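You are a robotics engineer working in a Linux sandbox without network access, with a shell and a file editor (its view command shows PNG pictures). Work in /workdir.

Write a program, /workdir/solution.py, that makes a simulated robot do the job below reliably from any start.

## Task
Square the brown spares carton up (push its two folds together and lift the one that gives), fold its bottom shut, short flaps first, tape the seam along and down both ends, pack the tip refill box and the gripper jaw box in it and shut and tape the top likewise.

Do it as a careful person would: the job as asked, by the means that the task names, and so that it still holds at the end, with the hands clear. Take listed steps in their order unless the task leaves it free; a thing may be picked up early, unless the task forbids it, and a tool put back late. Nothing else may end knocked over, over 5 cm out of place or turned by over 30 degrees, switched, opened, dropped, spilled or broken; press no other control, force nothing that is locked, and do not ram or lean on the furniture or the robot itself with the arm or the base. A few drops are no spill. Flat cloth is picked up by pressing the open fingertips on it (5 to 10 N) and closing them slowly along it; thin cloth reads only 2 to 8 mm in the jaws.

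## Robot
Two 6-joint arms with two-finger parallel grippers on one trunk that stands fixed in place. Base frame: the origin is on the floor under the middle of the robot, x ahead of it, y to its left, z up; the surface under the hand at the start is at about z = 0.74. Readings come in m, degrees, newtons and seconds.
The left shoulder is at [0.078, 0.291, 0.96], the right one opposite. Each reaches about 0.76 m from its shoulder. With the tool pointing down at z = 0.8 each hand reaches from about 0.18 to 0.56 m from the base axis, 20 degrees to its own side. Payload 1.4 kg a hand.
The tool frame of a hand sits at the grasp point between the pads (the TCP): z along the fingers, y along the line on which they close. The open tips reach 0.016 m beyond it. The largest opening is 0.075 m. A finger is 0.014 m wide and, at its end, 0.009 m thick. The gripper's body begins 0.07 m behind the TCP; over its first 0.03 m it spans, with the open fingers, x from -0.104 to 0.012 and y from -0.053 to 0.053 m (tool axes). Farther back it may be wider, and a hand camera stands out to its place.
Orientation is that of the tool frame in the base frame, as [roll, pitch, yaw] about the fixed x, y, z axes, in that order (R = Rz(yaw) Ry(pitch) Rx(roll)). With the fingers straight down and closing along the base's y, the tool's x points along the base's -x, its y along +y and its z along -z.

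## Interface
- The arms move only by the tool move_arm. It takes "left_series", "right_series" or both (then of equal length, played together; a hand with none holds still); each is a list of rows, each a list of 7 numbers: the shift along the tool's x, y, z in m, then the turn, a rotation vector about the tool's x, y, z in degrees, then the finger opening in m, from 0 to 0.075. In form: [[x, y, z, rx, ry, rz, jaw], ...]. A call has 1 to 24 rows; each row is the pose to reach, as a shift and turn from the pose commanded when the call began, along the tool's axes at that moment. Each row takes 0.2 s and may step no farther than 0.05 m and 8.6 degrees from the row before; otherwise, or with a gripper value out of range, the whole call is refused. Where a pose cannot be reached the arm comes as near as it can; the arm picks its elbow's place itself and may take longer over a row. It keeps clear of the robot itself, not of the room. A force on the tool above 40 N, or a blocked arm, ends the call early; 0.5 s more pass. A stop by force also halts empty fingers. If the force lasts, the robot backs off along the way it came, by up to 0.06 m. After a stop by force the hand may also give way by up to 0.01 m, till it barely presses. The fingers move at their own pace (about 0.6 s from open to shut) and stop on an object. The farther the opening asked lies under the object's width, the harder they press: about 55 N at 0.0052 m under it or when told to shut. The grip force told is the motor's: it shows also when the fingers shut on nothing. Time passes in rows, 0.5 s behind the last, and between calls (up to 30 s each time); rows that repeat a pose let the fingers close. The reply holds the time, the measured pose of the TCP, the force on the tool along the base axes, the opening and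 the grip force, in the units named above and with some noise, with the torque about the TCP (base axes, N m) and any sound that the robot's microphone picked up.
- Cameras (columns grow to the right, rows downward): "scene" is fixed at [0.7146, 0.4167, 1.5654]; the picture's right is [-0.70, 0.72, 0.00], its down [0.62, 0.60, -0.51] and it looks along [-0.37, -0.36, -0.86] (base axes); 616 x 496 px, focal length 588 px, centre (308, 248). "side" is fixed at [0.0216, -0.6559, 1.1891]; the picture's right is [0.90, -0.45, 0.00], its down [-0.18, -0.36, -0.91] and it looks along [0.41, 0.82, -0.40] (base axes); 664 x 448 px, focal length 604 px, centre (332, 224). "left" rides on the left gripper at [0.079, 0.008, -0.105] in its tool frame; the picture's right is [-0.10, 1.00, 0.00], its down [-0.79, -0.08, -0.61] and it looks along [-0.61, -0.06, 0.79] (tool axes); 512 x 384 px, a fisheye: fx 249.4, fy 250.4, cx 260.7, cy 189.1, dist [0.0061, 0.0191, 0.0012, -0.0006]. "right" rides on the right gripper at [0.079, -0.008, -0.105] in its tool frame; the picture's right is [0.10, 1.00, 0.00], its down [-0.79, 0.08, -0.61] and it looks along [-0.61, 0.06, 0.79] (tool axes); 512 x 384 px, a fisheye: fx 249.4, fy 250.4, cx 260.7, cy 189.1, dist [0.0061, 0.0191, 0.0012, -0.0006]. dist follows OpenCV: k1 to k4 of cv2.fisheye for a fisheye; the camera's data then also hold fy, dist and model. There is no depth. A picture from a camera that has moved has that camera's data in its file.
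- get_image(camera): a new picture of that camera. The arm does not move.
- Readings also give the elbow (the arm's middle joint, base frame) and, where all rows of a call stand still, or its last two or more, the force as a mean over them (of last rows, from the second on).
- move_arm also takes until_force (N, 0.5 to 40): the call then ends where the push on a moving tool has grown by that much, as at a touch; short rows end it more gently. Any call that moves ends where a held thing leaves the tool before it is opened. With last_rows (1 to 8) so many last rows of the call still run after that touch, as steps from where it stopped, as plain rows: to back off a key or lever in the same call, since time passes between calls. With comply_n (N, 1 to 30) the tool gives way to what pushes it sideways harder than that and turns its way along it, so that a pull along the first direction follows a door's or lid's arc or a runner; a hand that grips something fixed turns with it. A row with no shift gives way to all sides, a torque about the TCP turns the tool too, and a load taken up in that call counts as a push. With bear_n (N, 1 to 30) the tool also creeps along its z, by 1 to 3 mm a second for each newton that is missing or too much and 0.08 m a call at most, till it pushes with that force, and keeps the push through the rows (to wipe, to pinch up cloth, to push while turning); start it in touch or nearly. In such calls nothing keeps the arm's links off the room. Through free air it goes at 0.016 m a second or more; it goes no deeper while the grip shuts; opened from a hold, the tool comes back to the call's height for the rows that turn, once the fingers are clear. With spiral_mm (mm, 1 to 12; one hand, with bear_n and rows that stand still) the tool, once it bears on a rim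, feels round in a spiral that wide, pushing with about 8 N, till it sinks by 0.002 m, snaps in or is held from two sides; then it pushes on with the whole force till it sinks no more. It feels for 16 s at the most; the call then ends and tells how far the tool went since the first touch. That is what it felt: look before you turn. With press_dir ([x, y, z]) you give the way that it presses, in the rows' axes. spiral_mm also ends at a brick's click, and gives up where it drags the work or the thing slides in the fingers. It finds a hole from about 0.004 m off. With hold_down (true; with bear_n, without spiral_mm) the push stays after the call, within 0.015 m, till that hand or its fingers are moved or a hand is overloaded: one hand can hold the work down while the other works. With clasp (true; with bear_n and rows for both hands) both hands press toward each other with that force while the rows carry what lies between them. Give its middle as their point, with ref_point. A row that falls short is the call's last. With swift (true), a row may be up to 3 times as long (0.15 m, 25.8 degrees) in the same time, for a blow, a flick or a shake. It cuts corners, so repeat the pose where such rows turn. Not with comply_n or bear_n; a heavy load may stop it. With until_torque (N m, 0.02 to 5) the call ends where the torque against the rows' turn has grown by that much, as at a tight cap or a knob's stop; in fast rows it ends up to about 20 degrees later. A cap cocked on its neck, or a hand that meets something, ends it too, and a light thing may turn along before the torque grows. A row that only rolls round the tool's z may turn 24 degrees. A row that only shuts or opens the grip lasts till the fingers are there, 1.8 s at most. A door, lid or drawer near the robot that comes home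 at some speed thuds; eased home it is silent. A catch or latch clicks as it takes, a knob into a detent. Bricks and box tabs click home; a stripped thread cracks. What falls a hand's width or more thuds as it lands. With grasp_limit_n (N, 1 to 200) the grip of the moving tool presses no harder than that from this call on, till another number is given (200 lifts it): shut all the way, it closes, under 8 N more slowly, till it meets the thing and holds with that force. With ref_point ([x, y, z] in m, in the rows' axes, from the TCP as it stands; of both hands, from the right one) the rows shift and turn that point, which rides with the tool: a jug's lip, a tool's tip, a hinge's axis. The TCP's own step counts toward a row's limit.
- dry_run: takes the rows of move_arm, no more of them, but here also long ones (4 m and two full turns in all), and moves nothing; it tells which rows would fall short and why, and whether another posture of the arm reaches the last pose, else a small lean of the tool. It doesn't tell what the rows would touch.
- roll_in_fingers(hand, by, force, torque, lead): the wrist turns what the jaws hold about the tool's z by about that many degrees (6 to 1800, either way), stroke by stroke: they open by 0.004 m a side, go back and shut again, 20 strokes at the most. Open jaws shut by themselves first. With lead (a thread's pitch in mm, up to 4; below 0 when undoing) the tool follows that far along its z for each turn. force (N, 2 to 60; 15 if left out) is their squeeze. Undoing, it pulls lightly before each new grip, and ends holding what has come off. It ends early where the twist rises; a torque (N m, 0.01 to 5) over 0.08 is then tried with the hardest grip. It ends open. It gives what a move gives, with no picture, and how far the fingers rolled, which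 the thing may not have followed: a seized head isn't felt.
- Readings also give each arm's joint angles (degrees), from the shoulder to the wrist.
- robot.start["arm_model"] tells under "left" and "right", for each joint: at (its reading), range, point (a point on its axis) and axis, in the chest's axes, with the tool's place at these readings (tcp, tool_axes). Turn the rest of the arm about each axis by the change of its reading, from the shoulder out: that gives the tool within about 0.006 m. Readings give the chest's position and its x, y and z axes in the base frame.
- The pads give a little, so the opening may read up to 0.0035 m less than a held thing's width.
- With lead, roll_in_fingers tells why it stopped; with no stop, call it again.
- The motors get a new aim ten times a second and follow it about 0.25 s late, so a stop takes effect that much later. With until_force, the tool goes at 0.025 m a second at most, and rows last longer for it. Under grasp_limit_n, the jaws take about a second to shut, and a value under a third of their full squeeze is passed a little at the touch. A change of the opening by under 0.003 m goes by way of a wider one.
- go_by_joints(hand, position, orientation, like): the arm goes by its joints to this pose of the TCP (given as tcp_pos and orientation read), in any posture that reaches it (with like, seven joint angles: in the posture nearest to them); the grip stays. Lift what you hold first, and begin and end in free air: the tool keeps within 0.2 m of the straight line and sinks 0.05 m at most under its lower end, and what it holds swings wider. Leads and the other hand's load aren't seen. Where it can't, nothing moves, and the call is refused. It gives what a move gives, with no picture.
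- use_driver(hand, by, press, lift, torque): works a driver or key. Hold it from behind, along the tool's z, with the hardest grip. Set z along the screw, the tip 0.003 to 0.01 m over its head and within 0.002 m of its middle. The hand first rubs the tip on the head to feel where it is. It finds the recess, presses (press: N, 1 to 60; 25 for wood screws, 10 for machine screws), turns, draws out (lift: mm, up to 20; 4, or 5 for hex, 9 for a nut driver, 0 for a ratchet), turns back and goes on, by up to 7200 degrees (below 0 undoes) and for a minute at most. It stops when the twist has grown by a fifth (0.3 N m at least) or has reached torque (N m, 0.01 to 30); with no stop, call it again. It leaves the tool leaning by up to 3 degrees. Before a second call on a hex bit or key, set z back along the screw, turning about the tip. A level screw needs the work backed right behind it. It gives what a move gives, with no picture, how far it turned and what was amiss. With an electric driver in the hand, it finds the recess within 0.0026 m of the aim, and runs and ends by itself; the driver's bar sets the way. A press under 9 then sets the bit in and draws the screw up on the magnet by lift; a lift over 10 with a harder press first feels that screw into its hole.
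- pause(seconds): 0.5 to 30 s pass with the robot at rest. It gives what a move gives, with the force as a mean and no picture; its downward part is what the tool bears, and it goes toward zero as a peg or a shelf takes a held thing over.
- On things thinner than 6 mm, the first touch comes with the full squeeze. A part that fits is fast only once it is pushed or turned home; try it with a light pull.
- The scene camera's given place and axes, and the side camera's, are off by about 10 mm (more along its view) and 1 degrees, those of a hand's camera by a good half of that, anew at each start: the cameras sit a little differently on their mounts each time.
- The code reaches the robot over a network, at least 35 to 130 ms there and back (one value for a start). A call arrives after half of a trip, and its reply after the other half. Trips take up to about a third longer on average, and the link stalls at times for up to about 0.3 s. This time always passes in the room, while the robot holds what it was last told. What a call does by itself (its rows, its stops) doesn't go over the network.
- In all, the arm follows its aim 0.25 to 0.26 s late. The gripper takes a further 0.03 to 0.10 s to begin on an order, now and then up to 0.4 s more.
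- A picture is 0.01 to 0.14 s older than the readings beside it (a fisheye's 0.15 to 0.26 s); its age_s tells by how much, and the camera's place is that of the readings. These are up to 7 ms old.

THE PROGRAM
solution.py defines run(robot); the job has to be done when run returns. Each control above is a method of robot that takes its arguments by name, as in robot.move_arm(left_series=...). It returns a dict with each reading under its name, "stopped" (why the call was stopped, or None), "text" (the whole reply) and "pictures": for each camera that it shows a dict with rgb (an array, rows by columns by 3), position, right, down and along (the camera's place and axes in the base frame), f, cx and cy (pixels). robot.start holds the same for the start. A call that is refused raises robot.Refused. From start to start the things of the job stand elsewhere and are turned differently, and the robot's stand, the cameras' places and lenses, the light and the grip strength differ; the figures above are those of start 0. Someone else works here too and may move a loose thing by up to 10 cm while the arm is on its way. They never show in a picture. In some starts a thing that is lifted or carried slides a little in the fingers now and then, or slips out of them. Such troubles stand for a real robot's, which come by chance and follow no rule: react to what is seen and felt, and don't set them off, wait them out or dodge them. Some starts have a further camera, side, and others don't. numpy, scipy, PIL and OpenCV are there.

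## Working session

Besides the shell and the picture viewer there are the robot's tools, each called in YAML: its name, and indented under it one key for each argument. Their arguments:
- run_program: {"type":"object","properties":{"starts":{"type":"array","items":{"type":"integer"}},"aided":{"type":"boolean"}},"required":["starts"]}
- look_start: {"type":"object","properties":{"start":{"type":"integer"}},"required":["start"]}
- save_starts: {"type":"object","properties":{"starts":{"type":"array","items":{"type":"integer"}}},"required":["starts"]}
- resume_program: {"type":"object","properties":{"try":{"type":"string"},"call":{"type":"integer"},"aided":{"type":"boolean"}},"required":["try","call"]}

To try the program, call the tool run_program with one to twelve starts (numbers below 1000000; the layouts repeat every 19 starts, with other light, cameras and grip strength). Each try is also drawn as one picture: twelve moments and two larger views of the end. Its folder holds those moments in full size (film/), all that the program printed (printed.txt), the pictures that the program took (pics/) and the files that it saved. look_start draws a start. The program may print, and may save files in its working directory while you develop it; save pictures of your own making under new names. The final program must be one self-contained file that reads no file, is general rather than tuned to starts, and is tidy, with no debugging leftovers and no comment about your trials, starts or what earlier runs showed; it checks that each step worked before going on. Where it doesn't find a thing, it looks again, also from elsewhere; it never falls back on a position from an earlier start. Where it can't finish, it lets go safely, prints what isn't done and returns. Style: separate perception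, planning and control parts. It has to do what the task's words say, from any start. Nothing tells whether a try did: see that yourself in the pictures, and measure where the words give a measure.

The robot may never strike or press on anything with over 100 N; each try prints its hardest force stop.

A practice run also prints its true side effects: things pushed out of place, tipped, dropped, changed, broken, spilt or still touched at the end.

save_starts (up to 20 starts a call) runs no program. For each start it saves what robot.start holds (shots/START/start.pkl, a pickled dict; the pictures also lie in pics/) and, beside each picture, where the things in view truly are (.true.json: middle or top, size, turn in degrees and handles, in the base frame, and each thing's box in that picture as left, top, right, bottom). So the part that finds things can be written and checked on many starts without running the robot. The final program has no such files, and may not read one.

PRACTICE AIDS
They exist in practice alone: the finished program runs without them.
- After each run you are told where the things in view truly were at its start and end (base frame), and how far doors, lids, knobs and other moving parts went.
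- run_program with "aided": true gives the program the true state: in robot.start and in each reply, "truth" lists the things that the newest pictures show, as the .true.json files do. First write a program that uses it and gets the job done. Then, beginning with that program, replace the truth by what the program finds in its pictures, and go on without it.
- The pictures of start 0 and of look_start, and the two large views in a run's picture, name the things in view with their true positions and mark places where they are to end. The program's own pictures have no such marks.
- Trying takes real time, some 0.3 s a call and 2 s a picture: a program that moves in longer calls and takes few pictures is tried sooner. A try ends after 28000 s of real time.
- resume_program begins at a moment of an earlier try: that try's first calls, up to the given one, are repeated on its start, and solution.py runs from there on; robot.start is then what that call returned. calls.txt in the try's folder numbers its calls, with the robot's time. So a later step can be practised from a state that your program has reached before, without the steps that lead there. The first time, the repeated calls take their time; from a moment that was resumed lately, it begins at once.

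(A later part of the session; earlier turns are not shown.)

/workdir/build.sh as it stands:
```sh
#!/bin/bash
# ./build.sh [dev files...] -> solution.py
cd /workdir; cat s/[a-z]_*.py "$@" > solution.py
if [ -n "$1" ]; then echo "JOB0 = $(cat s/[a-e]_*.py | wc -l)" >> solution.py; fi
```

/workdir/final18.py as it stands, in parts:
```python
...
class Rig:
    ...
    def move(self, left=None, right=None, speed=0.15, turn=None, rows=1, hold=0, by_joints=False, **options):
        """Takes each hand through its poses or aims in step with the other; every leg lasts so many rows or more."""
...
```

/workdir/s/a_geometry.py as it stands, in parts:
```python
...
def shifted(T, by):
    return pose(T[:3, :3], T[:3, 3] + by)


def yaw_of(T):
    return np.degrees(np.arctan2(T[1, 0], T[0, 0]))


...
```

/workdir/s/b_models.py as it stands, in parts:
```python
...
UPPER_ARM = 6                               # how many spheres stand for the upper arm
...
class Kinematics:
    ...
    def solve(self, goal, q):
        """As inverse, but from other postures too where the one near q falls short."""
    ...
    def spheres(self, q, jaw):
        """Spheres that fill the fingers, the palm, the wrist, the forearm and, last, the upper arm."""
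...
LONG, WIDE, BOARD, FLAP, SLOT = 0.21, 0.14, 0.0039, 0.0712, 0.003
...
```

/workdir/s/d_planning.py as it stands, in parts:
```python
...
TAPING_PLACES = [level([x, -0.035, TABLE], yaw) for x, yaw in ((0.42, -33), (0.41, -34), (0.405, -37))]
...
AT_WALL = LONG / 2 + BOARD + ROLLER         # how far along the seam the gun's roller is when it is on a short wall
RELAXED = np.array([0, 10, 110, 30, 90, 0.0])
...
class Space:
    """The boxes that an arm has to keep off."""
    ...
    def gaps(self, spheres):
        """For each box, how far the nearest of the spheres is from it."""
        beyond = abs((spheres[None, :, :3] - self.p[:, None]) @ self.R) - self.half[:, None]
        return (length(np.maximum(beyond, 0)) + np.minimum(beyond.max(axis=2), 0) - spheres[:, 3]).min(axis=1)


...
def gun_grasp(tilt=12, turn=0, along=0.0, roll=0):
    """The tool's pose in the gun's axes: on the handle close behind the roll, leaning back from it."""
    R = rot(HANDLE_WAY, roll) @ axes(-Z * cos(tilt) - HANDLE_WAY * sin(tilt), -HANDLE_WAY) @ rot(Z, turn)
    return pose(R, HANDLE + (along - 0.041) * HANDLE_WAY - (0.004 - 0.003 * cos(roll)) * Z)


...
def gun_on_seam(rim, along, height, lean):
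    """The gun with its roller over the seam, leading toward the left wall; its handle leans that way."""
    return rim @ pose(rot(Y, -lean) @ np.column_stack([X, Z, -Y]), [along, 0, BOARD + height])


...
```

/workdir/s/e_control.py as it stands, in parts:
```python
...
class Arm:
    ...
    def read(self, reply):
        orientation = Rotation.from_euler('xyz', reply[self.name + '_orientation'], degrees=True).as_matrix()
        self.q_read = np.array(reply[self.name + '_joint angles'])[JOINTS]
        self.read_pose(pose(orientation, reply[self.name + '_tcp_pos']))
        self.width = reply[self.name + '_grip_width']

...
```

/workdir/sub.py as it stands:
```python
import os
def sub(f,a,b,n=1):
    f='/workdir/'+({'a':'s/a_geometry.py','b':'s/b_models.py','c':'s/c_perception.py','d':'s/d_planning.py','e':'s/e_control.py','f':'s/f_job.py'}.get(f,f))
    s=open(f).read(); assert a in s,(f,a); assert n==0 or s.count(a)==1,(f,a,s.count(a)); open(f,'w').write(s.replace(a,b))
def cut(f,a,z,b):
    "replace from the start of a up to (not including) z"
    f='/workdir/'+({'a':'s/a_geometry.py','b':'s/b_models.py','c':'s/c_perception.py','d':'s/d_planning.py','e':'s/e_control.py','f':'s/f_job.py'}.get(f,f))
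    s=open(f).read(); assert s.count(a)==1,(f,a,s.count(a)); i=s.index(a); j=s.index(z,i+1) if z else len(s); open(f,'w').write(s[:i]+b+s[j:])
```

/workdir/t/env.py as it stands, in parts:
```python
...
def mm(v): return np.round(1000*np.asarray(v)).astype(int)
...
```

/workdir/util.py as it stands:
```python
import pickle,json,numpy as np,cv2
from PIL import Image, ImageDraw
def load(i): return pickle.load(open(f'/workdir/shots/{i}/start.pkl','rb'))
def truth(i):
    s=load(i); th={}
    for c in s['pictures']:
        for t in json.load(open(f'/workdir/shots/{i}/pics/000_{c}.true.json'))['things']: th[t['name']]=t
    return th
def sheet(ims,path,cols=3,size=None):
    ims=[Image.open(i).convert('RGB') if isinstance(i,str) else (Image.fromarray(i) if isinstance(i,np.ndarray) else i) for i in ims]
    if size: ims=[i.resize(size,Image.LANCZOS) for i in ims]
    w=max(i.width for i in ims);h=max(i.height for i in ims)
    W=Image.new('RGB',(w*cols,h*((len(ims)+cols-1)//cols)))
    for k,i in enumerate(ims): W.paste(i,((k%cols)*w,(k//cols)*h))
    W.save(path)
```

```bash
cd /workdir && export OMP_NUM_THREADS=1 && ./build.sh && python3 t/tails.py 088 && sed -n 2040,2106p solution.py && sed -n 2636,2660p solution.py && grep -h -E " start_strip:66[0-9]" runs/088*/log.txt | grep " r e" | sed 's/<tape:643//' | cut -c1-120
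```

```text
    def put_back(self, hand, taken=()):
        """Sets what a hand holds down near where it was taken."""
        load = self.arms[hand].load
        if load:
            self.put(hand, self.free_place(hand, self.laid(hand, load.origin, load.grasp), load.grasp, list(taken)))

    def back_off(self):
        """Takes the pressure off and draws the hands back from what they touch; notes what has slipped from them."""
        self.rig.pause(1)
        for hand, arm in self.arms.items():
            if arm.emptied():
                self.others()
                self.expect(*self.things[arm.load.name].fallen())
                self.doubts.setdefault(CARTON, [self.things[CARTON]])
                arm.load = None
            if not arm.load and arm.jaw < arm.width - 0.002:
                self.release(hand, arm.width + 0.015)
        self.rig.move(Aim(), Aim(), speed=0.08)
        for hand, arm in self.arms.items():
            if self.space().gaps(arm.spheres(arm.q)).min() < 0.025:
                self.retreat(hand)

    def retreat(self, hand):
        """Draws a hand up and back along its fingers or, where the robot itself is in the way, up and ahead."""
        arm = self.arms[hand]
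        for way in (-arm.aim[:3, 2], X):
            with suppress(Interrupted):
                return self.rig.move(**{hand: shifted(arm.aim, 0.03 * (Z + way))}, speed=0.08)

    def look_after(self, name, hands):
        """Finds out what became of a thing that was being handled."""
        self.find(name, hands)

    def attempt(self, step, tries=10):
        """Does a step. Where it is interrupted, it backs off, looks anew and goes on from what it sees."""
        for number in range(tries):
            try:
                if number:
                    self.back_off()
                    for name in list(self.doubts):
                        self.look_after(name, [hand for hand, arm in self.arms.items() if not arm.load])
                return step()
            except Interrupted as interruption:
                reason = interruption
        raise Failed(reason)


class Job(Workplace):
    """The steps of the job. Each begins from what was last seen, so that it can be done again."""

    def __init__(self, robot):
        super().__init__(robot)
        self.pushes, self.strip_laid, self.poor_strips, self.packed = 0, False, 0, []

    @property
    def carton(self):
        return self.things[CARTON]

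    def steps(self):
        return [('find the carton', self.calibrate), ('find the other things', self.survey),
                ('square the carton up', self.square_up), ('stand it on its top', lambda: self.stand(1)),
                ('fold its bottom shut and tape it', self.close_end), ('turn the carton over', self.turn_over),
                (f'pack the {REFILLS}', lambda: self.pack(REFILLS, -0.025, -0.018, 6)),
                ('push it to one side', self.push_aside),
                (f'pack the {JAWS}', lambda: self.pack(JAWS, -0.02, 0.025, -11)),
                ('fold the top shut and tape it', self.close_end), ('take the hands away', self.withdraw)]


    def let_go(self):
        """Sets down what the hands hold and takes them away, as far as that can be done."""
        try:
            self.back_off()
            for hand in HANDS:
                self.put_back(hand)
            self.withdraw()
        except (Interrupted, Failed) as reason:
            print(f'The hands could not be cleared: {reason}.')


def run(robot):
    job = Job(robot)
    steps = job.steps()
    for number, (_, step) in enumerate(steps):
        try:
            job.attempt(step)
        except Failed as reason:
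            job.let_go()
            print(f'Gave up: {reason}. Not done: {"; ".join(text for text, _ in steps[number:])}.')
            return
    print('The carton is packed, shut and taped.')
[293]   start_strip:661 r e[  1  -2 -11] w22 F[ 3  0 -4] 
[294]   start_strip:662 r e[ 3  1 -6] w22 F[ 6 -2 -4] 
[295]   start_strip:663 r e[ 3 -1  2] w22 F[ 1 -2 -5] heard: rip 
[296]   start_strip:666 r e[ -2   1 -10] w22 F[4 0 6] heard: rip, rip | [435 -28 861] y-31 r0 p-0 w87 90,95,90,95
[726]   start_strip:661 r e[ 0 -2 -1] w22 F[ 0  0 -3] 
[727]   start_strip:662 r e[ 1  2 -5] w22 F[ 6 -4 -5] heard: rip 
[728]   start_strip:663 r e[2 1 0] w22 F[ 4 -3 -6] heard: snap, rip 
[729]   start_strip:666 r e[-1  0 -7] w22 F[ 2 -1  5] heard: rip, rip | [428 -34 792] y-33 r-0 p-0 w92 91,95,90,93
[328]   start_strip:661 r e[ 2 -3 -9] w22 F[ 3  0 -4] | [431 -37 860] y-31 r-0 p-0 w87 89,95,90,95
[329]   start_strip:662 r e[ 3  0 -5] w22 F[ 7 -2 -3] 
[330]   start_strip:663 r e[ 4 -3 -2] w22 F[ 3 -2 -6] heard: rip 
[331]   start_strip:666 r e[ -1   0 -11] w22 F[4 0 4] heard: rip, rip | [431 -37 861] y-31 r-0 p-0 w87 90,95,90,95
[683]   start_strip:661 r e[ 1 -2 -1] w22 F[ 0  0 -3] | [428 -36 792] y-32 r-0 p-0 w92 90,95,90,90
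[684]   start_strip:662 r e[ 3  0 -3] w22 F[ 7 -2 -5] heard: rip | [427 -36 792] y-33 r0 p-0 w92 90,95,90,90
[685]   start_strip:663 r e[ 4  0 -2] w22 F[ 4 -3 -7] heard: rip | [427 -36 792] y-33 r-0 p-0 w92 90,95,90,90
[686]   start_strip:666 r e[ -3   0 -13] w22 F[3 0 4] heard: rip, rip 
[354]   start_strip:661 r e[-1 -3 -8] w22 F[ 3  0 -4] | [404 -20 861] y-37 r0 p-0 w87 90,95,90,95
[355]   start_strip:662 r e[ 3 -3 -1] w22 F[ 6 -3 -4] heard: rip 
[356]   start_strip:663 r e[ 5 -3 -1] w22 F[ 5 -3 -5] heard: rip 
[357]   start_strip:666 r e[-3  0 -9] w22 F[3 0 4] heard: rip, rip 
[756]   start_strip:661 r e[ 0 -1 -3] w22 F[ 0  0 -3] | [407 -34 792] y-37 r-0 p-0 w92 90,95,90,90
[757]   start_strip:662 r e[3 1 0] w22 F[ 7 -4 -5] heard: rip 
[758]   start_strip:663 r e[ 4 -2  2] w22 F[ 6 -4 -6] heard: rip 
[759]   start_strip:666 r e[ -6  -1 -12] w22 F[ 2 -1  3] heard: rip, rip 
[342]   start_strip:661 r e[ 1 -2 -8] w22 F[ 3  0 -4] 
[343]   start_strip:662 r e[ 3 -1 -5] w22 F[ 6 -2 -5] heard: rip 
[344]   start_strip:663 r e[ 4 -4 -3] w22 F[ 3 -2 -5] heard: rip 
[345]   start_strip:666 r e[ -4   2 -14] w22 F[3 0 5] heard: rip, rip | [425 -31 861] y-31 r-0 p-0 w87 90,95,90,95
[716]   start_strip:661 r e[ 0 -1 -3] w22 F[ 0  1 -3] | [428 -35 792] y-32 r0 p-0 w92 90,95,90,90
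[717]   start_strip:662 r e[ 2  1 -4] w22 F[ 6 -3 -6] heard: rip 
[718]   start_strip:663 r e[ 3 -1 -2] w22 F[ 6 -2 -5] heard: rip 
[719]   start_strip:666 r e[ -4   0 -18] w22 F[3 1 4] heard: rip, rip, rip 
```

View /workdir/tmp/a.png

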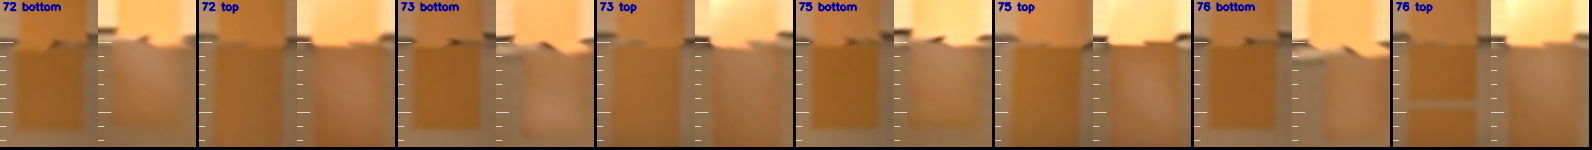

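```bash
cd /workdir && export OMP_NUM_THREADS=1 && for d in runs/088*; do echo $d; grep -h -E " end_strip:" $d/log.txt | grep " r e" | sed 's/<tape:[0-9]*//; s/|.*//; s/ w22//; s/end_strip://' | grep -v -E ":?(69[6-9])" | cut -c1-70 | paste -sd';' | cut -c1-700; done; grep -h -E "end_strip.*snap" runs/08[34]*/log.txt | sed -E 's/.*(end_strip:[0-9]+).*/\1/' | sort | uniq -c; cat > t/deep.py <<'E'
exec(open('/workdir/t/env.py').read())
k=K['right']
for top in (0.105,0.172):
  for place in TAPING_PLACES[::2]:
    rim=shifted(place,(top-BOARD)*Z); q=RELAXED; out=[]
    for al,h,lean in ((-0.13,-0.014,47),(-AT_WALL,-0.042,47),(-AT_WALL,-0.047,47),(-0.138,-0.04,35),(-0.138,-0.045,35)):
        T=gun_on_seam(rim,al,h,lean)@gun_grasp(); q,*rest=k.solve(T,q); sp=k.spheres(q,0.022)
        out.append(mm(Space([]).gaps(sp[:-UPPER_ARM]).min()))
    print(top,round(yaw_of(place)),np.array(out))
E
python3 t/deep.py
```

```text
runs/088_start72
[304]   683 r e[ 3 -1 -4] F[-4  4 -5] heard: rip ;[305]   686 r e[ 2 -1 -2] F[-4  2 -1] heard: rip ;[306]   689 r e[1 0 3] F[-3  3 -6] ;[307]   689 r e[ 2 -1  5] F[-4  2 -4] heard: snap ;[308]   693 r e[-1  0 -3] F[ 0  0 -2] ;[737]   683 r e[ 1 -2 -3] F[-4  3 -4] heard: rip, rip ;[738]   686 r e[ 0  0 -5] F[-5  1 -1] heard: rip ;[739]   689 r e[0 2 0] F[-2  5 -5] ;[740]   689 r e[-1  2  3] F[-2  5 -5] heard: snap ;[741]   693 r e[-1 -1 -4] F[ 0 -3 -4] 
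runs/088_start73
[339]   683 r e[ 6 -2 -1] F[-3  5 -4] heard: rip ;[340]   686 r e[ 4 -2 -2] F[-5  2 -2] heard: rip ;[341]   689 r e[ 3 -2  0] F[-2  2 -5] ;[342]   689 r e[ 2 -1  2] F[-4  2 -6] heard: snap ;[343]   693 r e[ 1  0 -3] F[ 1 -1 -3] ;[694]   683 r e[ 5 -3 -5] F[-5  4 -5] heard: rip ;[695]   686 r e[ 3 -3 -3] F[-4  2 -2] heard: rip 
runs/088_start75
[365]   683 r e[ 5 -3 -3] F[-3  4 -4] heard: rip ;[366]   686 r e[ 4 -3 -1] F[-5  3 -1] heard: rip ;[367]   689 r e[ 2 -1 -1] F[-2  5 -4] ;[368]   689 r e[ 1 -2  1] F[-3  5 -3] heard: snap ;[369]   693 r e[-2 -1 -4] F[ 0 -2 -4] ;[767]   683 r e[ 4 -4 -4] F[-2  4 -5] heard: rip ;[768]   686 r e[ 3 -4 -2] F[-5  3 -1] heard: rip ;[769]   689 r e[ 1 -3 -1] F[-1  4 -4] ;[770]   689 r e[ 1 -3  0] F[-3  4 -4] heard: snap ;[771]   693 r e[ 0 -3 -2] F[ 0 -1 -3] 
runs/088_start76
[353]   683 r e[ 7 -4 -2] F[-3  4 -4] ;[354]   686 r e[ 5 -4 -4] F[-4  2 -1] heard: rip, rip ;[355]   689 r e[ 3 -4 -1] F[-1  3 -6] ;[356]   689 r e[ 4 -4  1] F[-3  1 -4] heard: snap ;[357]   693 r e[-1  1 -2] F[ 0  0 -3] ;[727]   683 r e[ 6 -5 -5] F[-4  3 -4] heard: rip ;[728]   686 r e[ 5 -5 -4] F[-4  2  0] heard: rip ;[729]   689 r e[ 5 -3 -1] F[-1  3 -4] ;[730]   689 r e[ 4 -3  0] F[-3  3 -4] heard: snap ;[731]   693 r e[-1 -1 -5] F[-1 -2 -4] 
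     17 end_strip:689
0.105 -33 [27 28 23 47 42]
0.105 -37 [14 20 20 38 38]
0.172 -33 [27 34 34 54 54]
0.172 -37 [14 20 20 38 38]
```

```bash
cd /workdir && export OMP_NUM_THREADS=1 && grep -n "ROBOT_STAND =" -A4 solution.py | cut -c1-130; cat > t/deep.py <<'E'
exec(open('/workdir/t/env.py').read())
k=K['right']
for place in TAPING_PLACES:
    rim=shifted(place,(0.105-BOARD)*Z); q=RELAXED
    for al,h,lean in ((-0.13,-0.014,47),(-AT_WALL,-0.042,47),(-AT_WALL,-0.046,47),(-AT_WALL,-0.05,47)):
        T=gun_on_seam(rim,al,h,lean)@gun_grasp(); q,*rest=k.solve(T,q); sp=k.spheres(q,0.022)
        print(round(yaw_of(place)),h,mm(Space([]).gaps(sp[:-UPPER_ARM])),q)
E
python3 t/deep.py; grep -h -E " end_strip:.*(reach|meet|stopped)" runs/0[78]*/log.txt | sed -E 's/^\[[0-9]+\] +//' | cut -c1-230 | tail -8; grep -l -E " end_strip:.*(reach|meet|stopped)" runs/0[78]*/log.txt
```

```text
254:ROBOT_STAND = [(block(0.326, 0.88, 0.116), pose(p=[0, 0, 0.8])), (block(0.06, 0.06, 0.8), pose(p=[-0.035, 0, 1.2])),
255-               (block(0.13, 0.13, 0.16), pose(p=[0.07, 0.3, 0.93])),
256-               (block(0.13, 0.13, 0.16), pose(p=[0.07, -0.3, 0.93]))]
257-TABLE_TOP = (block(0.9, 2.0, 0.2), pose(p=[0.6, 0, TABLE - 0.1]))
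258-# The ways in which a thing may be off, and how far; in the fingers they count along the tool's axes.
-33 -0.014 [ 54  27  97 111 172] [ 89.7  13.8 140.  -54.4 132.1 -48.9]
-33 -0.042 [ 28  34 102 105 144] [ 88.3  19.3 142.6 -62.7 130.8 -49.2]
-33 -0.046 [ 24  34 102 105 140] [ 88.3  20.2 142.7 -63.8 130.8 -49.2]
-33 -0.05 [ 20  34 102 105 136] [ 88.3  21.2 142.9 -64.9 130.8 -49.2]
-34 -0.014 [ 54  17  91 115 172] [ 91.3  14.8 138.4 -53.4 134.7 -48.3]
-34 -0.042 [ 26  25  96 109 144] [ 90.   20.  141.1 -61.6 133.4 -48.6]
-34 -0.046 [ 22  25  96 109 140] [ 90.   21.  141.2 -62.6 133.4 -48.6]
-34 -0.05 [ 18  25  96 109 136] [ 90.   21.9 141.3 -63.7 133.4 -48.6]
-37 -0.014 [ 54  14  74 127 172] [ 91.4  17.8 133.7 -51.2 137.8 -47.5]
-37 -0.042 [ 26  20  79 121 144] [ 90.3  22.6 136.5 -59.  136.7 -47.8]
-37 -0.046 [ 22  20  79 121 140] [ 90.3  23.4 136.6 -59.9 136.7 -47.8]
-37 -0.05 [ 18  20  79 121 136] [ 90.3  24.3 136.8 -60.9 136.7 -47.8]
```

```bash
cd /workdir && export OMP_NUM_THREADS=1 && python3 - <<'E'
from sub import sub
sub('f',"rig.move(right=gun(-AT_WALL, -0.042, lean, -5.5, -1), speed=0.03)","rig.move(right=gun(-AT_WALL, -0.046, lean, -5.5, -1), speed=0.03)")
sub('f',"rig.move(right=gun(-AT_WALL, -0.042, lean, -4), speed=0.04)","rig.move(right=gun(-AT_WALL, -0.046, lean, -4), speed=0.04)")
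sub('f',"[gun(-AT_WALL, -0.042, lean), gun(-0.136, -0.04, lean), gun(-0.138, -0.04, 35)]","[gun(-AT_WALL, -0.046, lean), gun(-0.136, -0.044, lean), gun(-0.138, -0.04, 35)]")
sub('f',"                reason = interruption\n","                reason = interruption\n                print(f'A step was interrupted: {reason}.')\n")
E
./build.sh && python3 -m py_compile solution.py && diff final18.py solution.py; md5sum solution.py; awk 'length>120' solution.py | wc -l; timeout 400 python3 t/mock.py 4 2>&1 | grep -E "strip|Gave|packed|Error" | cut -c1-200
```

```text
1535c1535
<         spheres = placed_spheres(gun_on_seam(shifted(place, 0.105 * Z), 0.135, -0.05, -8), GUN_SPHERES)
---
>         spheres = placed_spheres(gun_on_seam(shifted(place, 0.105 * Z), 0.135, -0.06, -5), GUN_SPHERES)
2083a2084
>                 print(f'A step was interrupted: {reason}.')
2458,2459c2459,2460
<             rig.move(right=[gun(0.138, -0.01, -8), gun(0.135, -0.046, -8)], speed=0.06)
<             rig.move(right=[gun(AT_WALL, -0.045, -8), gun(AT_WALL, -0.042, -8, push)], speed=0.04, hold=3)
---
>             rig.move(right=[gun(0.138, -0.01, -8), gun(0.135, -0.056, -5)], speed=0.06)
>             rig.move(right=[gun(AT_WALL, -0.055, -5), gun(AT_WALL, -0.052, -5, push)], speed=0.04, hold=3)
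2483c2484
<         rig.move(right=gun(-AT_WALL, -0.042, lean, -5.5, -1), speed=0.03)
---
>         rig.move(right=gun(-AT_WALL, -0.046, lean, -5.5, -1), speed=0.03)
2486c2487
<             rig.move(right=gun(-AT_WALL, -0.042, lean, -4), speed=0.04)
---
>             rig.move(right=gun(-AT_WALL, -0.046, lean, -4), speed=0.04)
2490c2491
<         rig.move(right=[gun(-AT_WALL, -0.042, lean), gun(-0.136, -0.04, lean), gun(-0.138, -0.04, 35)], speed=0.06)
---
>         rig.move(right=[gun(-AT_WALL, -0.046, lean), gun(-0.136, -0.044, lean), gun(-0.138, -0.04, 35)], speed=0.06)
0af28016a6098e4dbb4e2e5e3648a3c9  solution.py
0
== 4  shift tip refill box -20,60,15; shift gripper jaw box -40,-80,15; shift tape gun 0,-160,0;The carton is packed, shut and taped.
   end_strip:684<tape:647 right near stand 13
```

run_program:
  starts: [78,79,80,81,82,83,84]

```text
start 78: the program ran to its end; ended at 1194 s after 644 calls; force stops 0; side effects: none; picture: runs/089_start78/film.png
truly, at the start (base frame, m): brown spares carton middle [0.39, -0.05, 0.742], turned -90.0 degrees; tip refill box middle [0.485, 0.206, 0.761], turned -52.0 degrees; brown spares carton inside top [0.345, -0.05, 0.813], turned -90.0 degrees; gripper jaw box middle [0.536, -0.48, 0.758], turned -148.0 degrees; brown spares carton back bottom flap middle [0.304, -0.19, 0.751], turned to 0.0 degrees (shut 90.0, open 0.0); brown spares carton back wall middle [0.39, -0.19, 0.751], turned to 178.0 degrees (shut 90.0, open 0.0); brown spares carton right bottom flap middle [0.308, -0.225, 0.744], turned to -0.0 degrees (shut 90.0, open 0.0); brown spares carton right wall middle [0.39, -0.225, 0.744], turned to 2.0 degrees (shut 90.0, open 0.0); brown spares carton back top flap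 middle [0.476, -0.19, 0.751], turned to 0.0 degrees (shut 90.0, open 0.0); brown spares carton right top flap middle [0.472, -0.225, 0.744], turned to -0.0 degrees (shut 90.0, open 0.0); brown spares carton front bottom flap middle [0.304, -0.05, 0.742], turned to 0.0 degrees (shut 90.0, open 0.0); brown spares carton left bottom flap middle [0.308, -0.015, 0.748], turned to 0.0 degrees (shut 90.0, open 0.0); brown spares carton left wall middle [0.39, -0.015, 0.748], turned to 2.0 degrees (shut 90.0, open 0.0); brown spares carton front top flap middle [0.476, -0.05, 0.742], turned to 0.0 degrees (shut 90.0, open 0.0); brown spares carton left top flap middle [0.472, -0.015, 0.748], turned to 0.0 degrees (shut 90.0, open 0.0); blue tape gun middle [0.33, -0.479, 0.769], turned -82.0 degrees
truly, at the end (base frame, m): brown spares carton middle [0.479, 0.041, 0.792], turned -32.0 degrees; tip refill box middle [0.4, -0.032, 0.768], turned -33.0 degrees; brown spares carton inside top [0.441, -0.02, 0.748], turned -32.0 degrees; gripper jaw box middle [0.44, 0.009, 0.765], turned -32.0 degrees; blue tape gun middle [0.327, -0.466, 0.769], turned -84.0 degrees; brown spares carton back top flap middle [0.425, -0.053, 0.843], turned to 89.9 degrees (shut 90.0, open 0.0); brown spares carton back wall middle [0.406, -0.083, 0.792], turned to 91.5 degrees (shut 90.0, open 0.0); brown spares carton left top flap middle [0.382, 0.017, 0.839], turned to 90.0 degrees (shut 90.0, open 0.0); brown spares carton right top flap middle [0.503, -0.059, 0.836], turned to 95.6 degrees (shut 90.0, open 0.0); brown spares carton left wall middle [0.352, 0.035, 0.792], turned to 88.5 degrees (shut 90.0, open 0.0); brown spares carton front top flap middle [0.46, 0.011, 0.843], turned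 to 90.3 degrees (shut 90.0, open 0.0); brown spares carton back bottom flap middle [0.425, -0.053, 0.742], turned to 90.0 degrees (shut 90.0, open 0.0); brown spares carton right wall middle [0.534, -0.077, 0.792], turned to 88.5 degrees (shut 90.0, open 0.0); brown spares carton left bottom flap middle [0.382, 0.017, 0.745], turned to 89.7 degrees (shut 90.0, open 0.0); brown spares carton right bottom flap middle [0.503, -0.059, 0.745], turned to 89.7 degrees (shut 90.0, open 0.0); brown spares carton front bottom flap middle [0.46, 0.011, 0.742], turned to 90.0 degrees (shut 90.0, open 0.0)
truly, parts that move: brown spares carton back bottom flap turns from 90 (shut) to 0 (open) degrees: 0 at the start, -1 to 90.5 on the way, 90 at the end; brown spares carton back wall turns from 90 (shut) to 0 (open) degrees: 178 at the start, 45 to 178 on the way, 91.5 at the end; brown spares carton right bottom flap turns from 90 (shut) to 0 (open) degrees: -0 at the start, -0 to 160.5 on the way, 89.7 at the end; brown spares carton right wall turns from 90 (shut) to 0 (open) degrees: 2 at the start, 2 to 135 on the way, 88.5 at the end; brown spares carton back top flap turns from 90 (shut) to 0 (open) degrees: 0 at the start, -0.2 to 90.3 on the way, 89.9 at the end; brown spares carton right top flap turns from 90 (shut) to 0 (open) degrees: -0 at the start, -41.2 to 160.8 on the way, 95.6 at the end; brown spares carton front bottom flap turns from 90 (shut) to 0 (open) degrees: 0 at the start, -0.4 to 90.5 on the way, 90 at the end; brown spares carton left bottom flap turns from 90 (shut) to 0 (open) degrees: 0 at the start, 0 to 159.7 on the way, 89.7 at the end
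The carton is packed, shut and taped.

start 79: the program ran to its end; ended at 1448 s after 810 calls; force stops 0; side effects: none; picture: runs/089_start79/film.png
truly, at the start (base frame, m): brown spares carton middle [0.419, 0.138, 0.742], turned -124.0 degrees; tip refill box middle [0.438, 0.363, 0.761], turned 97.0 degrees; brown spares carton inside top [0.383, 0.163, 0.813], turned -124.0 degrees; gripper jaw box middle [0.518, -0.272, 0.758], turned 24.0 degrees; blue tape gun middle [0.33, -0.279, 0.769], turned -82.0 degrees; brown spares carton right top flap middle [0.389, -0.053, 0.744], turned to -0.0 degrees (shut 90.0, open 0.0); brown spares carton back top flap middle [0.412, -0.027, 0.751], turned to 0.0 degrees (shut 90.0, open 0.0); brown spares carton left bottom flap middle [0.371, 0.213, 0.748], turned to 0.0 degrees (shut 90.0, open 0.0); brown spares carton right wall middle [0.32, -0.007, 0.744], turned to 2.0 degrees (shut 90.0, open 0.0)
truly, at the end (base frame, m): brown spares carton middle [0.478, 0.036, 0.792], turned -33.0 degrees; tip refill box middle [0.396, -0.049, 0.768], turned -33.0 degrees; gripper jaw box middle [0.438, 0.006, 0.765], turned 144.0 degrees; blue tape gun middle [0.335, -0.28, 0.769], turned -80.0 degrees; brown spares carton back top flap middle [0.421, -0.056, 0.843], turned to 90.3 degrees (shut 90.0, open 0.0); brown spares carton back wall middle [0.402, -0.086, 0.792], turned to 91.6 degrees (shut 90.0, open 0.0); brown spares carton right top flap middle [0.499, -0.065, 0.836], turned to 95.1 degrees (shut 90.0, open 0.0); brown spares carton left top flap middle [0.381, 0.015, 0.839], turned to 90.0 degrees (shut 90.0, open 0.0); brown spares carton left wall middle [0.35, 0.034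, 0.792], turned to 88.4 degrees (shut 90.0, open 0.0); brown spares carton right wall middle [0.529, -0.083, 0.792], turned to 88.4 degrees (shut 90.0, open 0.0); brown spares carton front top flap middle [0.458, 0.006, 0.843], turned to 90.3 degrees (shut 90.0, open 0.0); brown spares carton back bottom flap middle [0.421, -0.056, 0.742], turned to 90.0 degrees (shut 90.0, open 0.0); brown spares carton left bottom flap middle [0.381, 0.015, 0.745], turned to 89.7 degrees (shut 90.0, open 0.0); brown spares carton front bottom flap middle [0.458, 0.006, 0.742], turned to 90.0 degrees (shut 90.0, open 0.0)
truly, parts that move: brown spares carton right top flap turns from 90 (shut) to 0 (open) degrees: -0 at the start, -48.9 to 160.2 on the way, 95.1 at the end; brown spares carton back top flap turns from 90 (shut) to 0 (open) degrees: 0 at the start, -2 to 90.6 on the way, 90.3 at the end; brown spares carton left bottom flap turns from 90 (shut) to 0 (open) degrees: 0 at the start, 0 to 160.3 on the way, 89.7 at the end; brown spares carton right wall turns from 90 (shut) to 0 (open) degrees: 2 at the start, 2 to 135 on the way, 88.4 at the end; brown spares carton front bottom flap turns from 90 (shut) to 0 (open) degrees: 0 at the start, -0.6 to 90.6 on the way, 90 at the end; brown spares carton left wall turns from 90 (shut) to 0 (open) degrees: 2 at the start, 2 to 135 on the way, 88.4 at the end; brown spares carton back bottom flap turns from 90 (shut) to 0 (open) degrees: 0 at the start, -0.5 to 90.5 on the way, 90 at the end; brown spares carton left top flap turns from 90 (shut) to 0 (open) degrees: 0 at the start, -50 to 133.5 on the way, 90 at the end
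A step was interrupted: stopped in row 1 (left hand): the held thing left the tool; the commanded pose is now the measured one.
A step was interrupted: stopped in row 12 (right hand): the held thing left the tool; the commanded pose is now the measured one.
A step was interrupted: stopped in row 15 (right hand): the held thing left the tool; the commanded pose is now the measured one.
The carton is packed, shut and taped.

start 80: the program ran to its end; ended at 1281 s after 707 calls; force stops 0; side effects: none; picture: runs/089_start80/film.png
truly, at the start (base frame, m): brown spares carton middle [0.352, 0.111, 0.742], turned -77.0 degrees; tip refill box middle [0.56, 0.33, 0.761], turned -103.0 degrees; brown spares carton inside top [0.308, 0.101, 0.813], turned -77.0 degrees; gripper jaw box middle [0.529, -0.304, 0.758], turned 68.0 degrees; blue tape gun middle [0.28, -0.279, 0.769], turned -82.0 degrees; brown spares carton right bottom flap middle [0.311, -0.078, 0.744], turned to -0.0 degrees (shut 90.0, open 0.0)
truly, at the end (base frame, m): brown spares carton middle [0.46, 0.027, 0.792], turned -35.0 degrees; tip refill box middle [0.378, -0.056, 0.768], turned -35.0 degrees; brown spares carton inside top [0.419, -0.032, 0.748], turned -35.0 degrees; gripper jaw box middle [0.416, 0.0, 0.765], turned -37.0 degrees; blue tape gun middle [0.277, -0.282, 0.769], turned -84.0 degrees; brown spares carton back top flap middle [0.401, -0.063, 0.843], turned to 90.2 degrees (shut 90.0, open 0.0); brown spares carton back wall middle [0.38, -0.093, 0.792], turned to 91.5 degrees (shut 90.0, open 0.0); brown spares carton right top flap middle [0.478, -0.075, 0.836], turned to 94.8 degrees (shut 90.0, open 0.0); brown spares carton left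 top flap middle [0.362, 0.009, 0.839], turned to 90.0 degrees (shut 90.0, open 0.0); brown spares carton left wall middle [0.333, 0.029, 0.792], turned to 88.5 degrees (shut 90.0, open 0.0); brown spares carton right wall middle [0.507, -0.095, 0.792], turned to 88.5 degrees (shut 90.0, open 0.0); brown spares carton front top flap middle [0.439, -0.002, 0.843], turned to 90.3 degrees (shut 90.0, open 0.0); brown spares carton back bottom flap middle [0.401, -0.063, 0.742], turned to 90.0 degrees (shut 90.0, open 0.0); brown spares carton left bottom flap middle [0.362, 0.009, 0.745], turned to 89.7 degrees (shut 90.0, open 0.0); brown spares carton front bottom flap middle [0.439, -0.002, 0.742], turned to 90.0 degrees (shut 90.0, open 0.0)
truly, parts that move: brown spares carton right bottom flap turns from 90 (shut) to 0 (open) degrees: -0 at the start, -0 to 159.8 on the way, 89.7 at the end; brown spares carton left bottom flap turns from 90 (shut) to 0 (open) degrees: 0 at the start, 0 to 160.1 on the way, 89.7 at the end; brown spares carton front bottom flap turns from 90 (shut) to 0 (open) degrees: 0 at the start, 0 to 90.5 on the way, 90 at the end; brown spares carton left wall turns from 90 (shut) to 0 (open) degrees: 2 at the start, 2 to 135 on the way, 88.5 at the end; brown spares carton back bottom flap turns from 90 (shut) to 0 (open) degrees: 0 at the start, -0.4 to 90.5 on the way, 90 at the end; brown spares carton back wall turns from 90 (shut) to 0 (open) degrees: 178 at the start, 45 to 178 on the way, 91.5 at the end; brown spares carton left top flap turns from 90 (shut) to 0 (open) degrees: 0 at the start, -48.4 to 133.6 on the way, 90 at the end; brown spares carton front top flap turns from 90 (shut) to 0 (open) degrees: 0 at the start, -1.9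 to 90.4 on the way, 90.3 at the end
The carton is packed, shut and taped.

start 81: the program ran to its end; ended at 1183 s after 673 calls; force stops 0; side effects: none; picture: runs/089_start81/film.png
truly, at the start (base frame, m): brown spares carton middle [0.302, 0.032, 0.742], turned -68.0 degrees; tip refill box middle [0.41, 0.257, 0.761], turned -146.0 degrees; brown spares carton inside top [0.26, 0.015, 0.813], turned -68.0 degrees; gripper jaw box middle [0.416, -0.334, 0.758], turned -77.0 degrees; brown spares carton back wall middle [0.354, -0.098, 0.751], turned to 178.0 degrees (shut 90.0, open 0.0); brown spares carton back bottom flap middle [0.273, -0.13, 0.751], turned to 0.0 degrees (shut 90.0, open 0.0); brown spares carton right wall middle [0.367, -0.131, 0.744], turned to 2.0 degrees (shut 90.0, open 0.0); brown spares carton right bottom flap middle [0.29, -0.161, 0.744], turned to -0.0 degrees (shut 90.0, open 0.0); brown spares carton back top flap middle [0.434, -0.066, 0.751], turned to 0.0 degrees (shut 90.0, open 0.0); brown spares carton right top flap middle [0.443, -0.1, 0.744], turned to -0.0 degrees (shut 90.0, open 0.0); brown spares carton front bottom flap middle [0.222, 0.0, 0.742], turned to 0.0 degrees (shut 90.0, open 0.0); brown spares carton left wall middle [0.289, 0.064, 0.748], turned to 2.0 degrees (shut 90.0, open 0.0); brown spares carton left bottom flap middle [0.212, 0.034, 0.748], turned to 0.0 degrees (shut 90.0, open 0.0); brown spares carton front top flap middle [0.382, 0.064, 0.742], turned to 0.0 degrees (shut 90.0, open 0.0); brown spares carton left top flap middle [0.365, 0.095, 0.748], turned to 0.0 degrees (shut 90.0, open 0.0); plunger middle [0.46, 0.816, 0.778], turned -90.0 degrees
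truly, at the end (base frame, m): brown spares carton middle [0.47, 0.032, 0.792], turned -34.0 degrees; tip refill box middle [0.387, -0.05, 0.768], turned 146.0 degrees; brown spares carton inside top [0.43, -0.028, 0.748], turned -34.0 degrees; gripper jaw box middle [0.428, 0.004, 0.765], turned 143.0 degrees; blue tape gun middle [0.282, -0.435, 0.769], turned -81.0 degrees; brown spares carton back top flap middle [0.413, -0.06, 0.843], turned to 90.2 degrees (shut 90.0, open 0.0); brown spares carton back wall middle [0.393, -0.09, 0.792], turned to 91.5 degrees (shut 90.0, open 0.0); brown spares carton right top flap middle [0.49, -0.069, 0.836], turned to 95.5 degrees (shut 90.0, open 0.0); brown spares carton left top flap middle [0.373, 0.011, 0.839], turned to 90.0 degrees (shut 90.0, open 0.0); brown spares carton left wall middle [0.342, 0.03, 0.792], turned to 88.5 degrees (shut 90.0, open 0.0); brown spares carton front top flap middle [0.45, 0.002, 0.843], turned to 90.3 degrees (shut 90.0, open 0.0); brown spares carton right wall middle [0.521, -0.088, 0.792], turned to 88.5 degrees (shut 90.0, open 0.0); brown spares carton back bottom flap middle [0.413, -0.06, 0.742], turned to 90.0 degrees (shut 90.0, open 0.0); brown spares carton right bottom flap middle [0.49, -0.069, 0.745], turned to 89.7 degrees (shut 90.0, open 0.0); brown spares carton left bottom flap middle [0.373, 0.011, 0.745], turned to 89.7 degrees (shut 90.0, open 0.0); brown spares carton front bottom flap middle [0.45, 0.002, 0.742], turned to 90.0 degrees (shut 90.0, open 0.0)
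truly, parts that move: brown spares carton back wall turns from 90 (shut) to 0 (open) degrees: 178 at the start, 45 to 178 on the way, 91.5 at the end; brown spares carton back bottom flap turns from 90 (shut) to 0 (open) degrees: 0 at the start, -1.4 to 90.5 on the way, 90 at the end; brown spares carton right wall turns from 90 (shut) to 0 (open) degrees: 2 at the start, 2 to 135 on the way, 88.5 at the end; brown spares carton right bottom flap turns from 90 (shut) to 0 (open) degrees: -0 at the start, -0 to 160.9 on the way, 89.7 at the end; brown spares carton back top flap turns from 90 (shut) to 0 (open) degrees: 0 at the start, -1.9 to 90.4 on the way, 90.2 at the end; brown spares carton right top flap turns from 90 (shut) to 0 (open) degrees: -0 at the start, -40.6 to 160.7 on the way, 95.5 at the end; brown spares carton front bottom flap turns from 90 (shut) to 0 (open) degrees: 0 at the start, -1.2 to 90.6 on the way, 90 at the end; brown spares carton left wall turns from 90 (shut) to 0 (open) degrees: 2 at the start, 2 to 135 on the way, 88.5 at the end
The carton is packed, shut and taped.

start 82: the program ran to its end; ended at 1180 s after 659 calls; force stops 0; side effects: none; picture: runs/089_start82/film.png
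truly, at the start (base frame, m): brown spares carton middle [0.315, 0.13, 0.742], turned -102.0 degrees; tip refill box middle [0.46, 0.464, 0.761], turned -58.0 degrees; brown spares carton inside top [0.272, 0.139, 0.813], turned -102.0 degrees; gripper jaw box middle [0.447, -0.165, 0.758], turned 159.0 degrees; brown spares carton back wall middle [0.287, -0.007, 0.751], turned to 178.0 degrees (shut 90.0, open 0.0); brown spares carton back bottom flap middle [0.202, 0.011, 0.751], turned to 0.0 degrees (shut 90.0, open 0.0); brown spares carton back top flap middle [0.372, -0.024, 0.751], turned to 0.0 degrees (shut 90.0, open 0.0); brown spares carton front bottom flap middle [0.231, 0.148, 0.742], turned to 0.0 degrees (shut 90.0, open 0.0); brown spares carton left wall middle [0.322, 0.165, 0.748], turned to 2.0 degrees (shut 90.0, open 0.0); brown spares carton front top flap middle [0.4, 0.113, 0.742], turned to 0.0 degrees (shut 90.0, open 0.0); brown spares carton left bottom flap middle [0.242, 0.181, 0.748], turned to 0.0 degrees (shut 90.0, open 0.0); brown spares carton left top flap middle [0.403, 0.148, 0.748], turned to 0.0 degrees (shut 90.0, open 0.0); blue tape gun middle [0.28, -0.279, 0.769], turned -82.0 degrees; leaflet middle [0.664, 0.084, 0.873], turned -98.0 degrees; drive bar middle [0.285, 1.025, 0.761], turned -90.0 degrees; plunger middle [0.46, 0.966, 0.778], turned -90.0 degrees
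truly, at the end (base frame, m): brown spares carton middle [0.449, 0.035, 0.792], turned -36.0 degrees; tip refill box middle [0.361, -0.043, 0.768], turned 144.0 degrees; brown spares carton inside top [0.406, -0.023, 0.748], turned -36.0 degrees; gripper jaw box middle [0.408, 0.007, 0.765], turned -39.0 degrees; blue tape gun middle [0.278, -0.284, 0.769], turned -80.0 degrees; brown spares carton back top flap middle [0.388, -0.054, 0.843], turned to 90.3 degrees (shut 90.0, open 0.0); brown spares carton back wall middle [0.367, -0.083, 0.792], turned to 91.4 degrees (shut 90.0, open 0.0); brown spares carton right top flap middle [0.465, -0.066, 0.836], turned to 95.3 degrees (shut 90.0, open 0.0); brown spares carton left top flap middle [0.351, 0.019, 0.839], turned to 90.0 degrees (shut 90.0, open 0.0); brown spares carton left wall middle [0.321, 0.039, 0.792], turned to 88.6 degrees (shut 90.0, open 0.0); brown spares carton right wall middle [0.494, -0.086, 0.792], turned to 88.6 degrees (shut 90.0, open 0.0); brown spares carton front top flap middle [0.428, 0.007, 0.843], turned to 90.3 degrees (shut 90.0, open 0.0); brown spares carton back bottom flap middle [0.388, -0.054, 0.742], turned to 90.0 degrees (shut 90.0, open 0.0); brown spares carton left bottom flap middle [0.351, 0.019, 0.745], turned to 89.7 degrees (shut 90.0, open 0.0); brown spares carton front bottom flap middle [0.428, 0.007, 0.742], turned to 90.0 degrees (shut 90.0, open 0.0)
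truly, parts that move: brown spares carton back wall turns from 90 (shut) to 0 (open) degrees: 178 at the start, 45 to 178 on the way, 91.4 at the end; brown spares carton back bottom flap turns from 90 (shut) to 0 (open) degrees: 0 at the start, -1.5 to 90.5 on the way, 90 at the end; brown spares carton back top flap turns from 90 (shut) to 0 (open) degrees: 0 at the start, 0 to 90.4 on the way, 90.3 at the end; brown spares carton front bottom flap turns from 90 (shut) to 0 (open) degrees: 0 at the start, 0 to 90.5 on the way, 90 at the end; brown spares carton left wall turns from 90 (shut) to 0 (open) degrees: 2 at the start, 2 to 135 on the way, 88.6 at the end; brown spares carton front top flap turns from 90 (shut) to 0 (open) degrees: 0 at the start, -1.7 to 90.4 on the way, 90.3 at the end; brown spares carton left bottom flap turns from 90 (shut) to 0 (open) degrees: 0 at the start, 0 to 159.6 on the way, 89.7 at the end; brown spares carton left top flap turns from 90 (shut) to 0 (open) degrees: 0 at the start, -40.6 to 133.5 on the way, 90 at the end
The carton is packed, shut and taped.

start 83: the program ran to its end; ended at 1182 s after 677 calls; force stops 0; side effects: none; picture: runs/089_start83/film.png
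truly, at the start (base frame, m): brown spares carton middle [0.396, 0.151, 0.742], turned -95.0 degrees; tip refill box middle [0.388, 0.368, 0.761], turned 81.0 degrees; brown spares carton inside top [0.352, 0.155, 0.813], turned -95.0 degrees; gripper jaw box middle [0.451, -0.188, 0.758], turned -69.0 degrees; blue tape gun middle [0.28, -0.279, 0.769], turned -82.0 degrees; brown spares carton left bottom flap middle [0.317, 0.194, 0.748], turned to 0.0 degrees (shut 90.0, open 0.0); brown spares carton left wall middle [0.399, 0.186, 0.748], turned to 2.0 degrees (shut 90.0, open 0.0); brown spares carton front bottom flap middle [0.31, 0.159, 0.742], turned to 0.0 degrees (shut 90.0, open 0.0); brown spares carton left top flap middle [0.481, 0.178, 0.748], turned to 0.0 degrees (shut 90.0, open 0.0); brown spares carton front top flap middle [0.482, 0.143, 0.742], turned to 0.0 degrees (shut 90.0, open 0.0); brown spares carton back bottom flap middle [0.297, 0.02, 0.751], turned to 0.0 degrees (shut 90.0, open 0.0); brown spares carton back wall middle [0.383, 0.012, 0.751], turned to 178.0 degrees (shut 90.0, open 0.0); leaflet middle [0.669, 0.179, 0.873], turned -80.0 degrees; brown spares carton right bottom flap middle [0.298, -0.016, 0.744], turned to -0.0 degrees (shut 90.0, open 0.0); brown spares carton back top flap middle [0.469, 0.003, 0.751], turned to 0.0 degrees (shut 90.0, open 0.0); brown spares carton right wall middle [0.38, -0.024, 0.744], turned to 2.0 degrees (shut 90.0, open 0.0)
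truly, at the end (base frame, m): brown spares carton middle [0.467, 0.027, 0.792], turned -34.0 degrees; tip refill box middle [0.39, -0.053, 0.768], turned -33.0 degrees; brown spares carton inside top [0.427, -0.033, 0.748], turned -34.0 degrees; gripper jaw box middle [0.43, 0.0, 0.765], turned -35.0 degrees; blue tape gun middle [0.287, -0.285, 0.769], turned -80.0 degrees; brown spares carton back top flap middle [0.41, -0.065, 0.843], turned to 90.3 degrees (shut 90.0, open 0.0); brown spares carton back wall middle [0.391, -0.095, 0.792], turned to 91.5 degrees (shut 90.0, open 0.0); brown spares carton right top flap middle [0.488, -0.074, 0.836], turned to 95.0 degrees (shut 90.0, open 0.0); brown spares carton left top flap middle [0.37, 0.006, 0.839], turned to 90.0 degrees (shut 90.0, open 0.0); brown spares carton left wall middle [0.34, 0.025, 0.792], turned to 88.5 degrees (shut 90.0, open 0.0); brown spares carton right wall middle [0.518, -0.093, 0.792], turned to 88.5 degrees (shut 90.0, open 0.0); brown spares carton front top flap middle [0.447, -0.003, 0.843], turned to 90.3 degrees (shut 90.0, open 0.0); brown spares carton back bottom flap middle [0.41, -0.065, 0.742], turned to 90.0 degrees (shut 90.0, open 0.0); brown spares carton right bottom flap middle [0.488, -0.074, 0.745], turned to 89.7 degrees (shut 90.0, open 0.0); brown spares carton left bottom flap middle [0.37, 0.006, 0.745], turned to 89.7 degrees (shut 90.0, open 0.0); leaflet middle [0.669, 0.179, 0.873], turned -80.0 degrees
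truly, parts that move: brown spares carton left bottom flap turns from 90 (shut) to 0 (open) degrees: 0 at the start, 0 to 160.3 on the way, 89.7 at the end; brown spares carton left wall turns from 90 (shut) to 0 (open) degrees: 2 at the start, 2 to 135 on the way, 88.5 at the end; brown spares carton front bottom flap turns from 90 (shut) to 0 (open) degrees: 0 at the start, 0 to 90.5 on the way, 90 at the end; brown spares carton left top flap turns from 90 (shut) to 0 (open) degrees: 0 at the start, -41.5 to 133.5 on the way, 90 at the end; brown spares carton front top flap turns from 90 (shut) to 0 (open) degrees: 0 at the start, -2 to 90.4 on the way, 90.3 at the end; brown spares carton back bottom flap turns from 90 (shut) to 0 (open) degrees: 0 at the start, -1.2 to 90.5 on the way, 90 at the end; brown spares carton back wall turns from 90 (shut) to 0 (open) degrees: 178 at the start, 45 to 178 on the way, 91.5 at the end; brown spares carton right bottom flap turns from 90 (shut) to 0 (open) degrees: -0 at the start, -0 to 159.4 on the way, 89.7 at the end
The carton is packed, shut and taped.

start 84: the program ran to its end; ended at 1316 s after 730 calls; force stops 0; side effects: none; picture: runs/089_start84/film.png
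truly, at the start (base frame, m): brown spares carton middle [0.428, -0.026, 0.742], turned -57.0 degrees; tip refill box middle [0.516, 0.189, 0.761], turned -163.0 degrees; brown spares carton inside top [0.39, -0.05, 0.813], turned -57.0 degrees; gripper jaw box middle [0.71, -0.278, 0.758], turned -119.0 degrees; blue tape gun middle [0.38, -0.429, 0.769], turned -82.0 degrees; brown spares carton right bottom flap middle [0.452, -0.218, 0.744], turned to -0.0 degrees (shut 90.0, open 0.0); plunger middle [0.56, 0.816, 0.778], turned -90.0 degrees; drive bar middle [0.385, 0.875, 0.761], turned -90.0 degrees; brown spares carton back bottom flap middle [0.43, -0.191, 0.751], turned to 0.0 degrees (shut 90.0, open 0.0); plate rest middle [0.42, 0.875, 0.748], turned -90.0 degrees; clamp plate middle [0.455, 0.875, 0.759], turned -90.0 degrees
truly, at the end (base frame, m): brown spares carton middle [0.463, 0.024, 0.792], turned -34.0 degrees; tip refill box middle [0.375, -0.055, 0.768], turned 146.0 degrees; brown spares carton inside top [0.423, -0.035, 0.748], turned -34.0 degrees; gripper jaw box middle [0.425, -0.006, 0.765], turned -31.0 degrees; brown spares carton back top flap middle [0.406, -0.067, 0.843], turned to 90.2 degrees (shut 90.0, open 0.0); blue tape gun middle [0.386, -0.438, 0.769], turned -81.0 degrees; brown spares carton back wall middle [0.386, -0.097, 0.792], turned to 91.5 degrees (shut 90.0, open 0.0); brown spares carton right top flap middle [0.483, -0.077, 0.836], turned to 95.2 degrees (shut 90.0, open 0.0); brown spares carton left top flap middle [0.365, 0.004, 0.839], turned to 90.0 degrees (shut 90.0, open 0.0); brown spares carton left wall middle [0.335, 0.023, 0.792], turned to 88.5 degrees (shut 90.0, open 0.0); brown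 spares carton front top flap middle [0.443, -0.005, 0.843], turned to 90.3 degrees (shut 90.0, open 0.0); brown spares carton right wall middle [0.513, -0.096, 0.792], turned to 88.5 degrees (shut 90.0, open 0.0); brown spares carton back bottom flap middle [0.406, -0.067, 0.742], turned to 90.0 degrees (shut 90.0, open 0.0); brown spares carton right bottom flap middle [0.483, -0.077, 0.745], turned to 89.7 degrees (shut 90.0, open 0.0); brown spares carton left bottom flap middle [0.365, 0.004, 0.745], turned to 89.7 degrees (shut 90.0, open 0.0); brown spares carton front bottom flap middle [0.443, -0.005, 0.742], turned to 90.0 degrees (shut 90.0, open 0.0)
truly, parts that move: brown spares carton right bottom flap turns from 90 (shut) to 0 (open) degrees: -0 at the start, -0 to 160.2 on the way, 89.7 at the end; brown spares carton back bottom flap turns from 90 (shut) to 0 (open) degrees: 0 at the start, -1 to 90.5 on the way, 90 at the end; brown spares carton left bottom flap turns from 90 (shut) to 0 (open) degrees: 0 at the start, 0 to 160.4 on the way, 89.7 at the end; brown spares carton left wall turns from 90 (shut) to 0 (open) degrees: 2 at the start, 2 to 135 on the way, 88.5 at the end; brown spares carton front bottom flap turns from 90 (shut) to 0 (open) degrees: 0 at the start, -1.4 to 90.5 on the way, 90 at the end; brown spares carton left top flap turns from 90 (shut) to 0 (open) degrees: 0 at the start, -45.7 to 133.5 on the way, 90 at the end; brown spares carton front top flap turns from 90 (shut) to 0 (open) degrees: 0 at the start, -1.9 to 90.4 on the way, 90.3 at the end; brown spares carton back wall turns from 90 (shut) to 0 (open) degrees: 178 at the start, 45 to 178 on the way, 91.5 at the end
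A step was interrupted: stopped in row 3 (right hand): the held thing left the tool; the commanded pose is now the measured one.
The carton is packed, shut and taped.
```

```bash
cd /workdir && export OMP_NUM_THREADS=1 && python3 t/tails.py 089 && cp tmp/a.png tmp/b.png && python3 t/ends.py 089 && python3 - <<'E'
import cv2,numpy as np
a=cv2.imread('/workdir/tmp/a.png'); b=cv2.imread('/workdir/tmp/b.png'); w=max(a.shape[1],b.shape[1])
cv2.imwrite('/workdir/tmp/a.png',np.vstack([cv2.copyMakeBorder(x,0,6,0,w-x.shape[1],0) for x in (a,b)]))
E
```

```text
089_start78 [[354], [675]]
089_start79 [[427], [838]]
089_start80 [[404], [729, 735]]
089_start81 [[380], [702]]
089_start82 [[350], [688]]
089_start83 [[385], [703, 708]]
089_start84 [[380], [757]]
```

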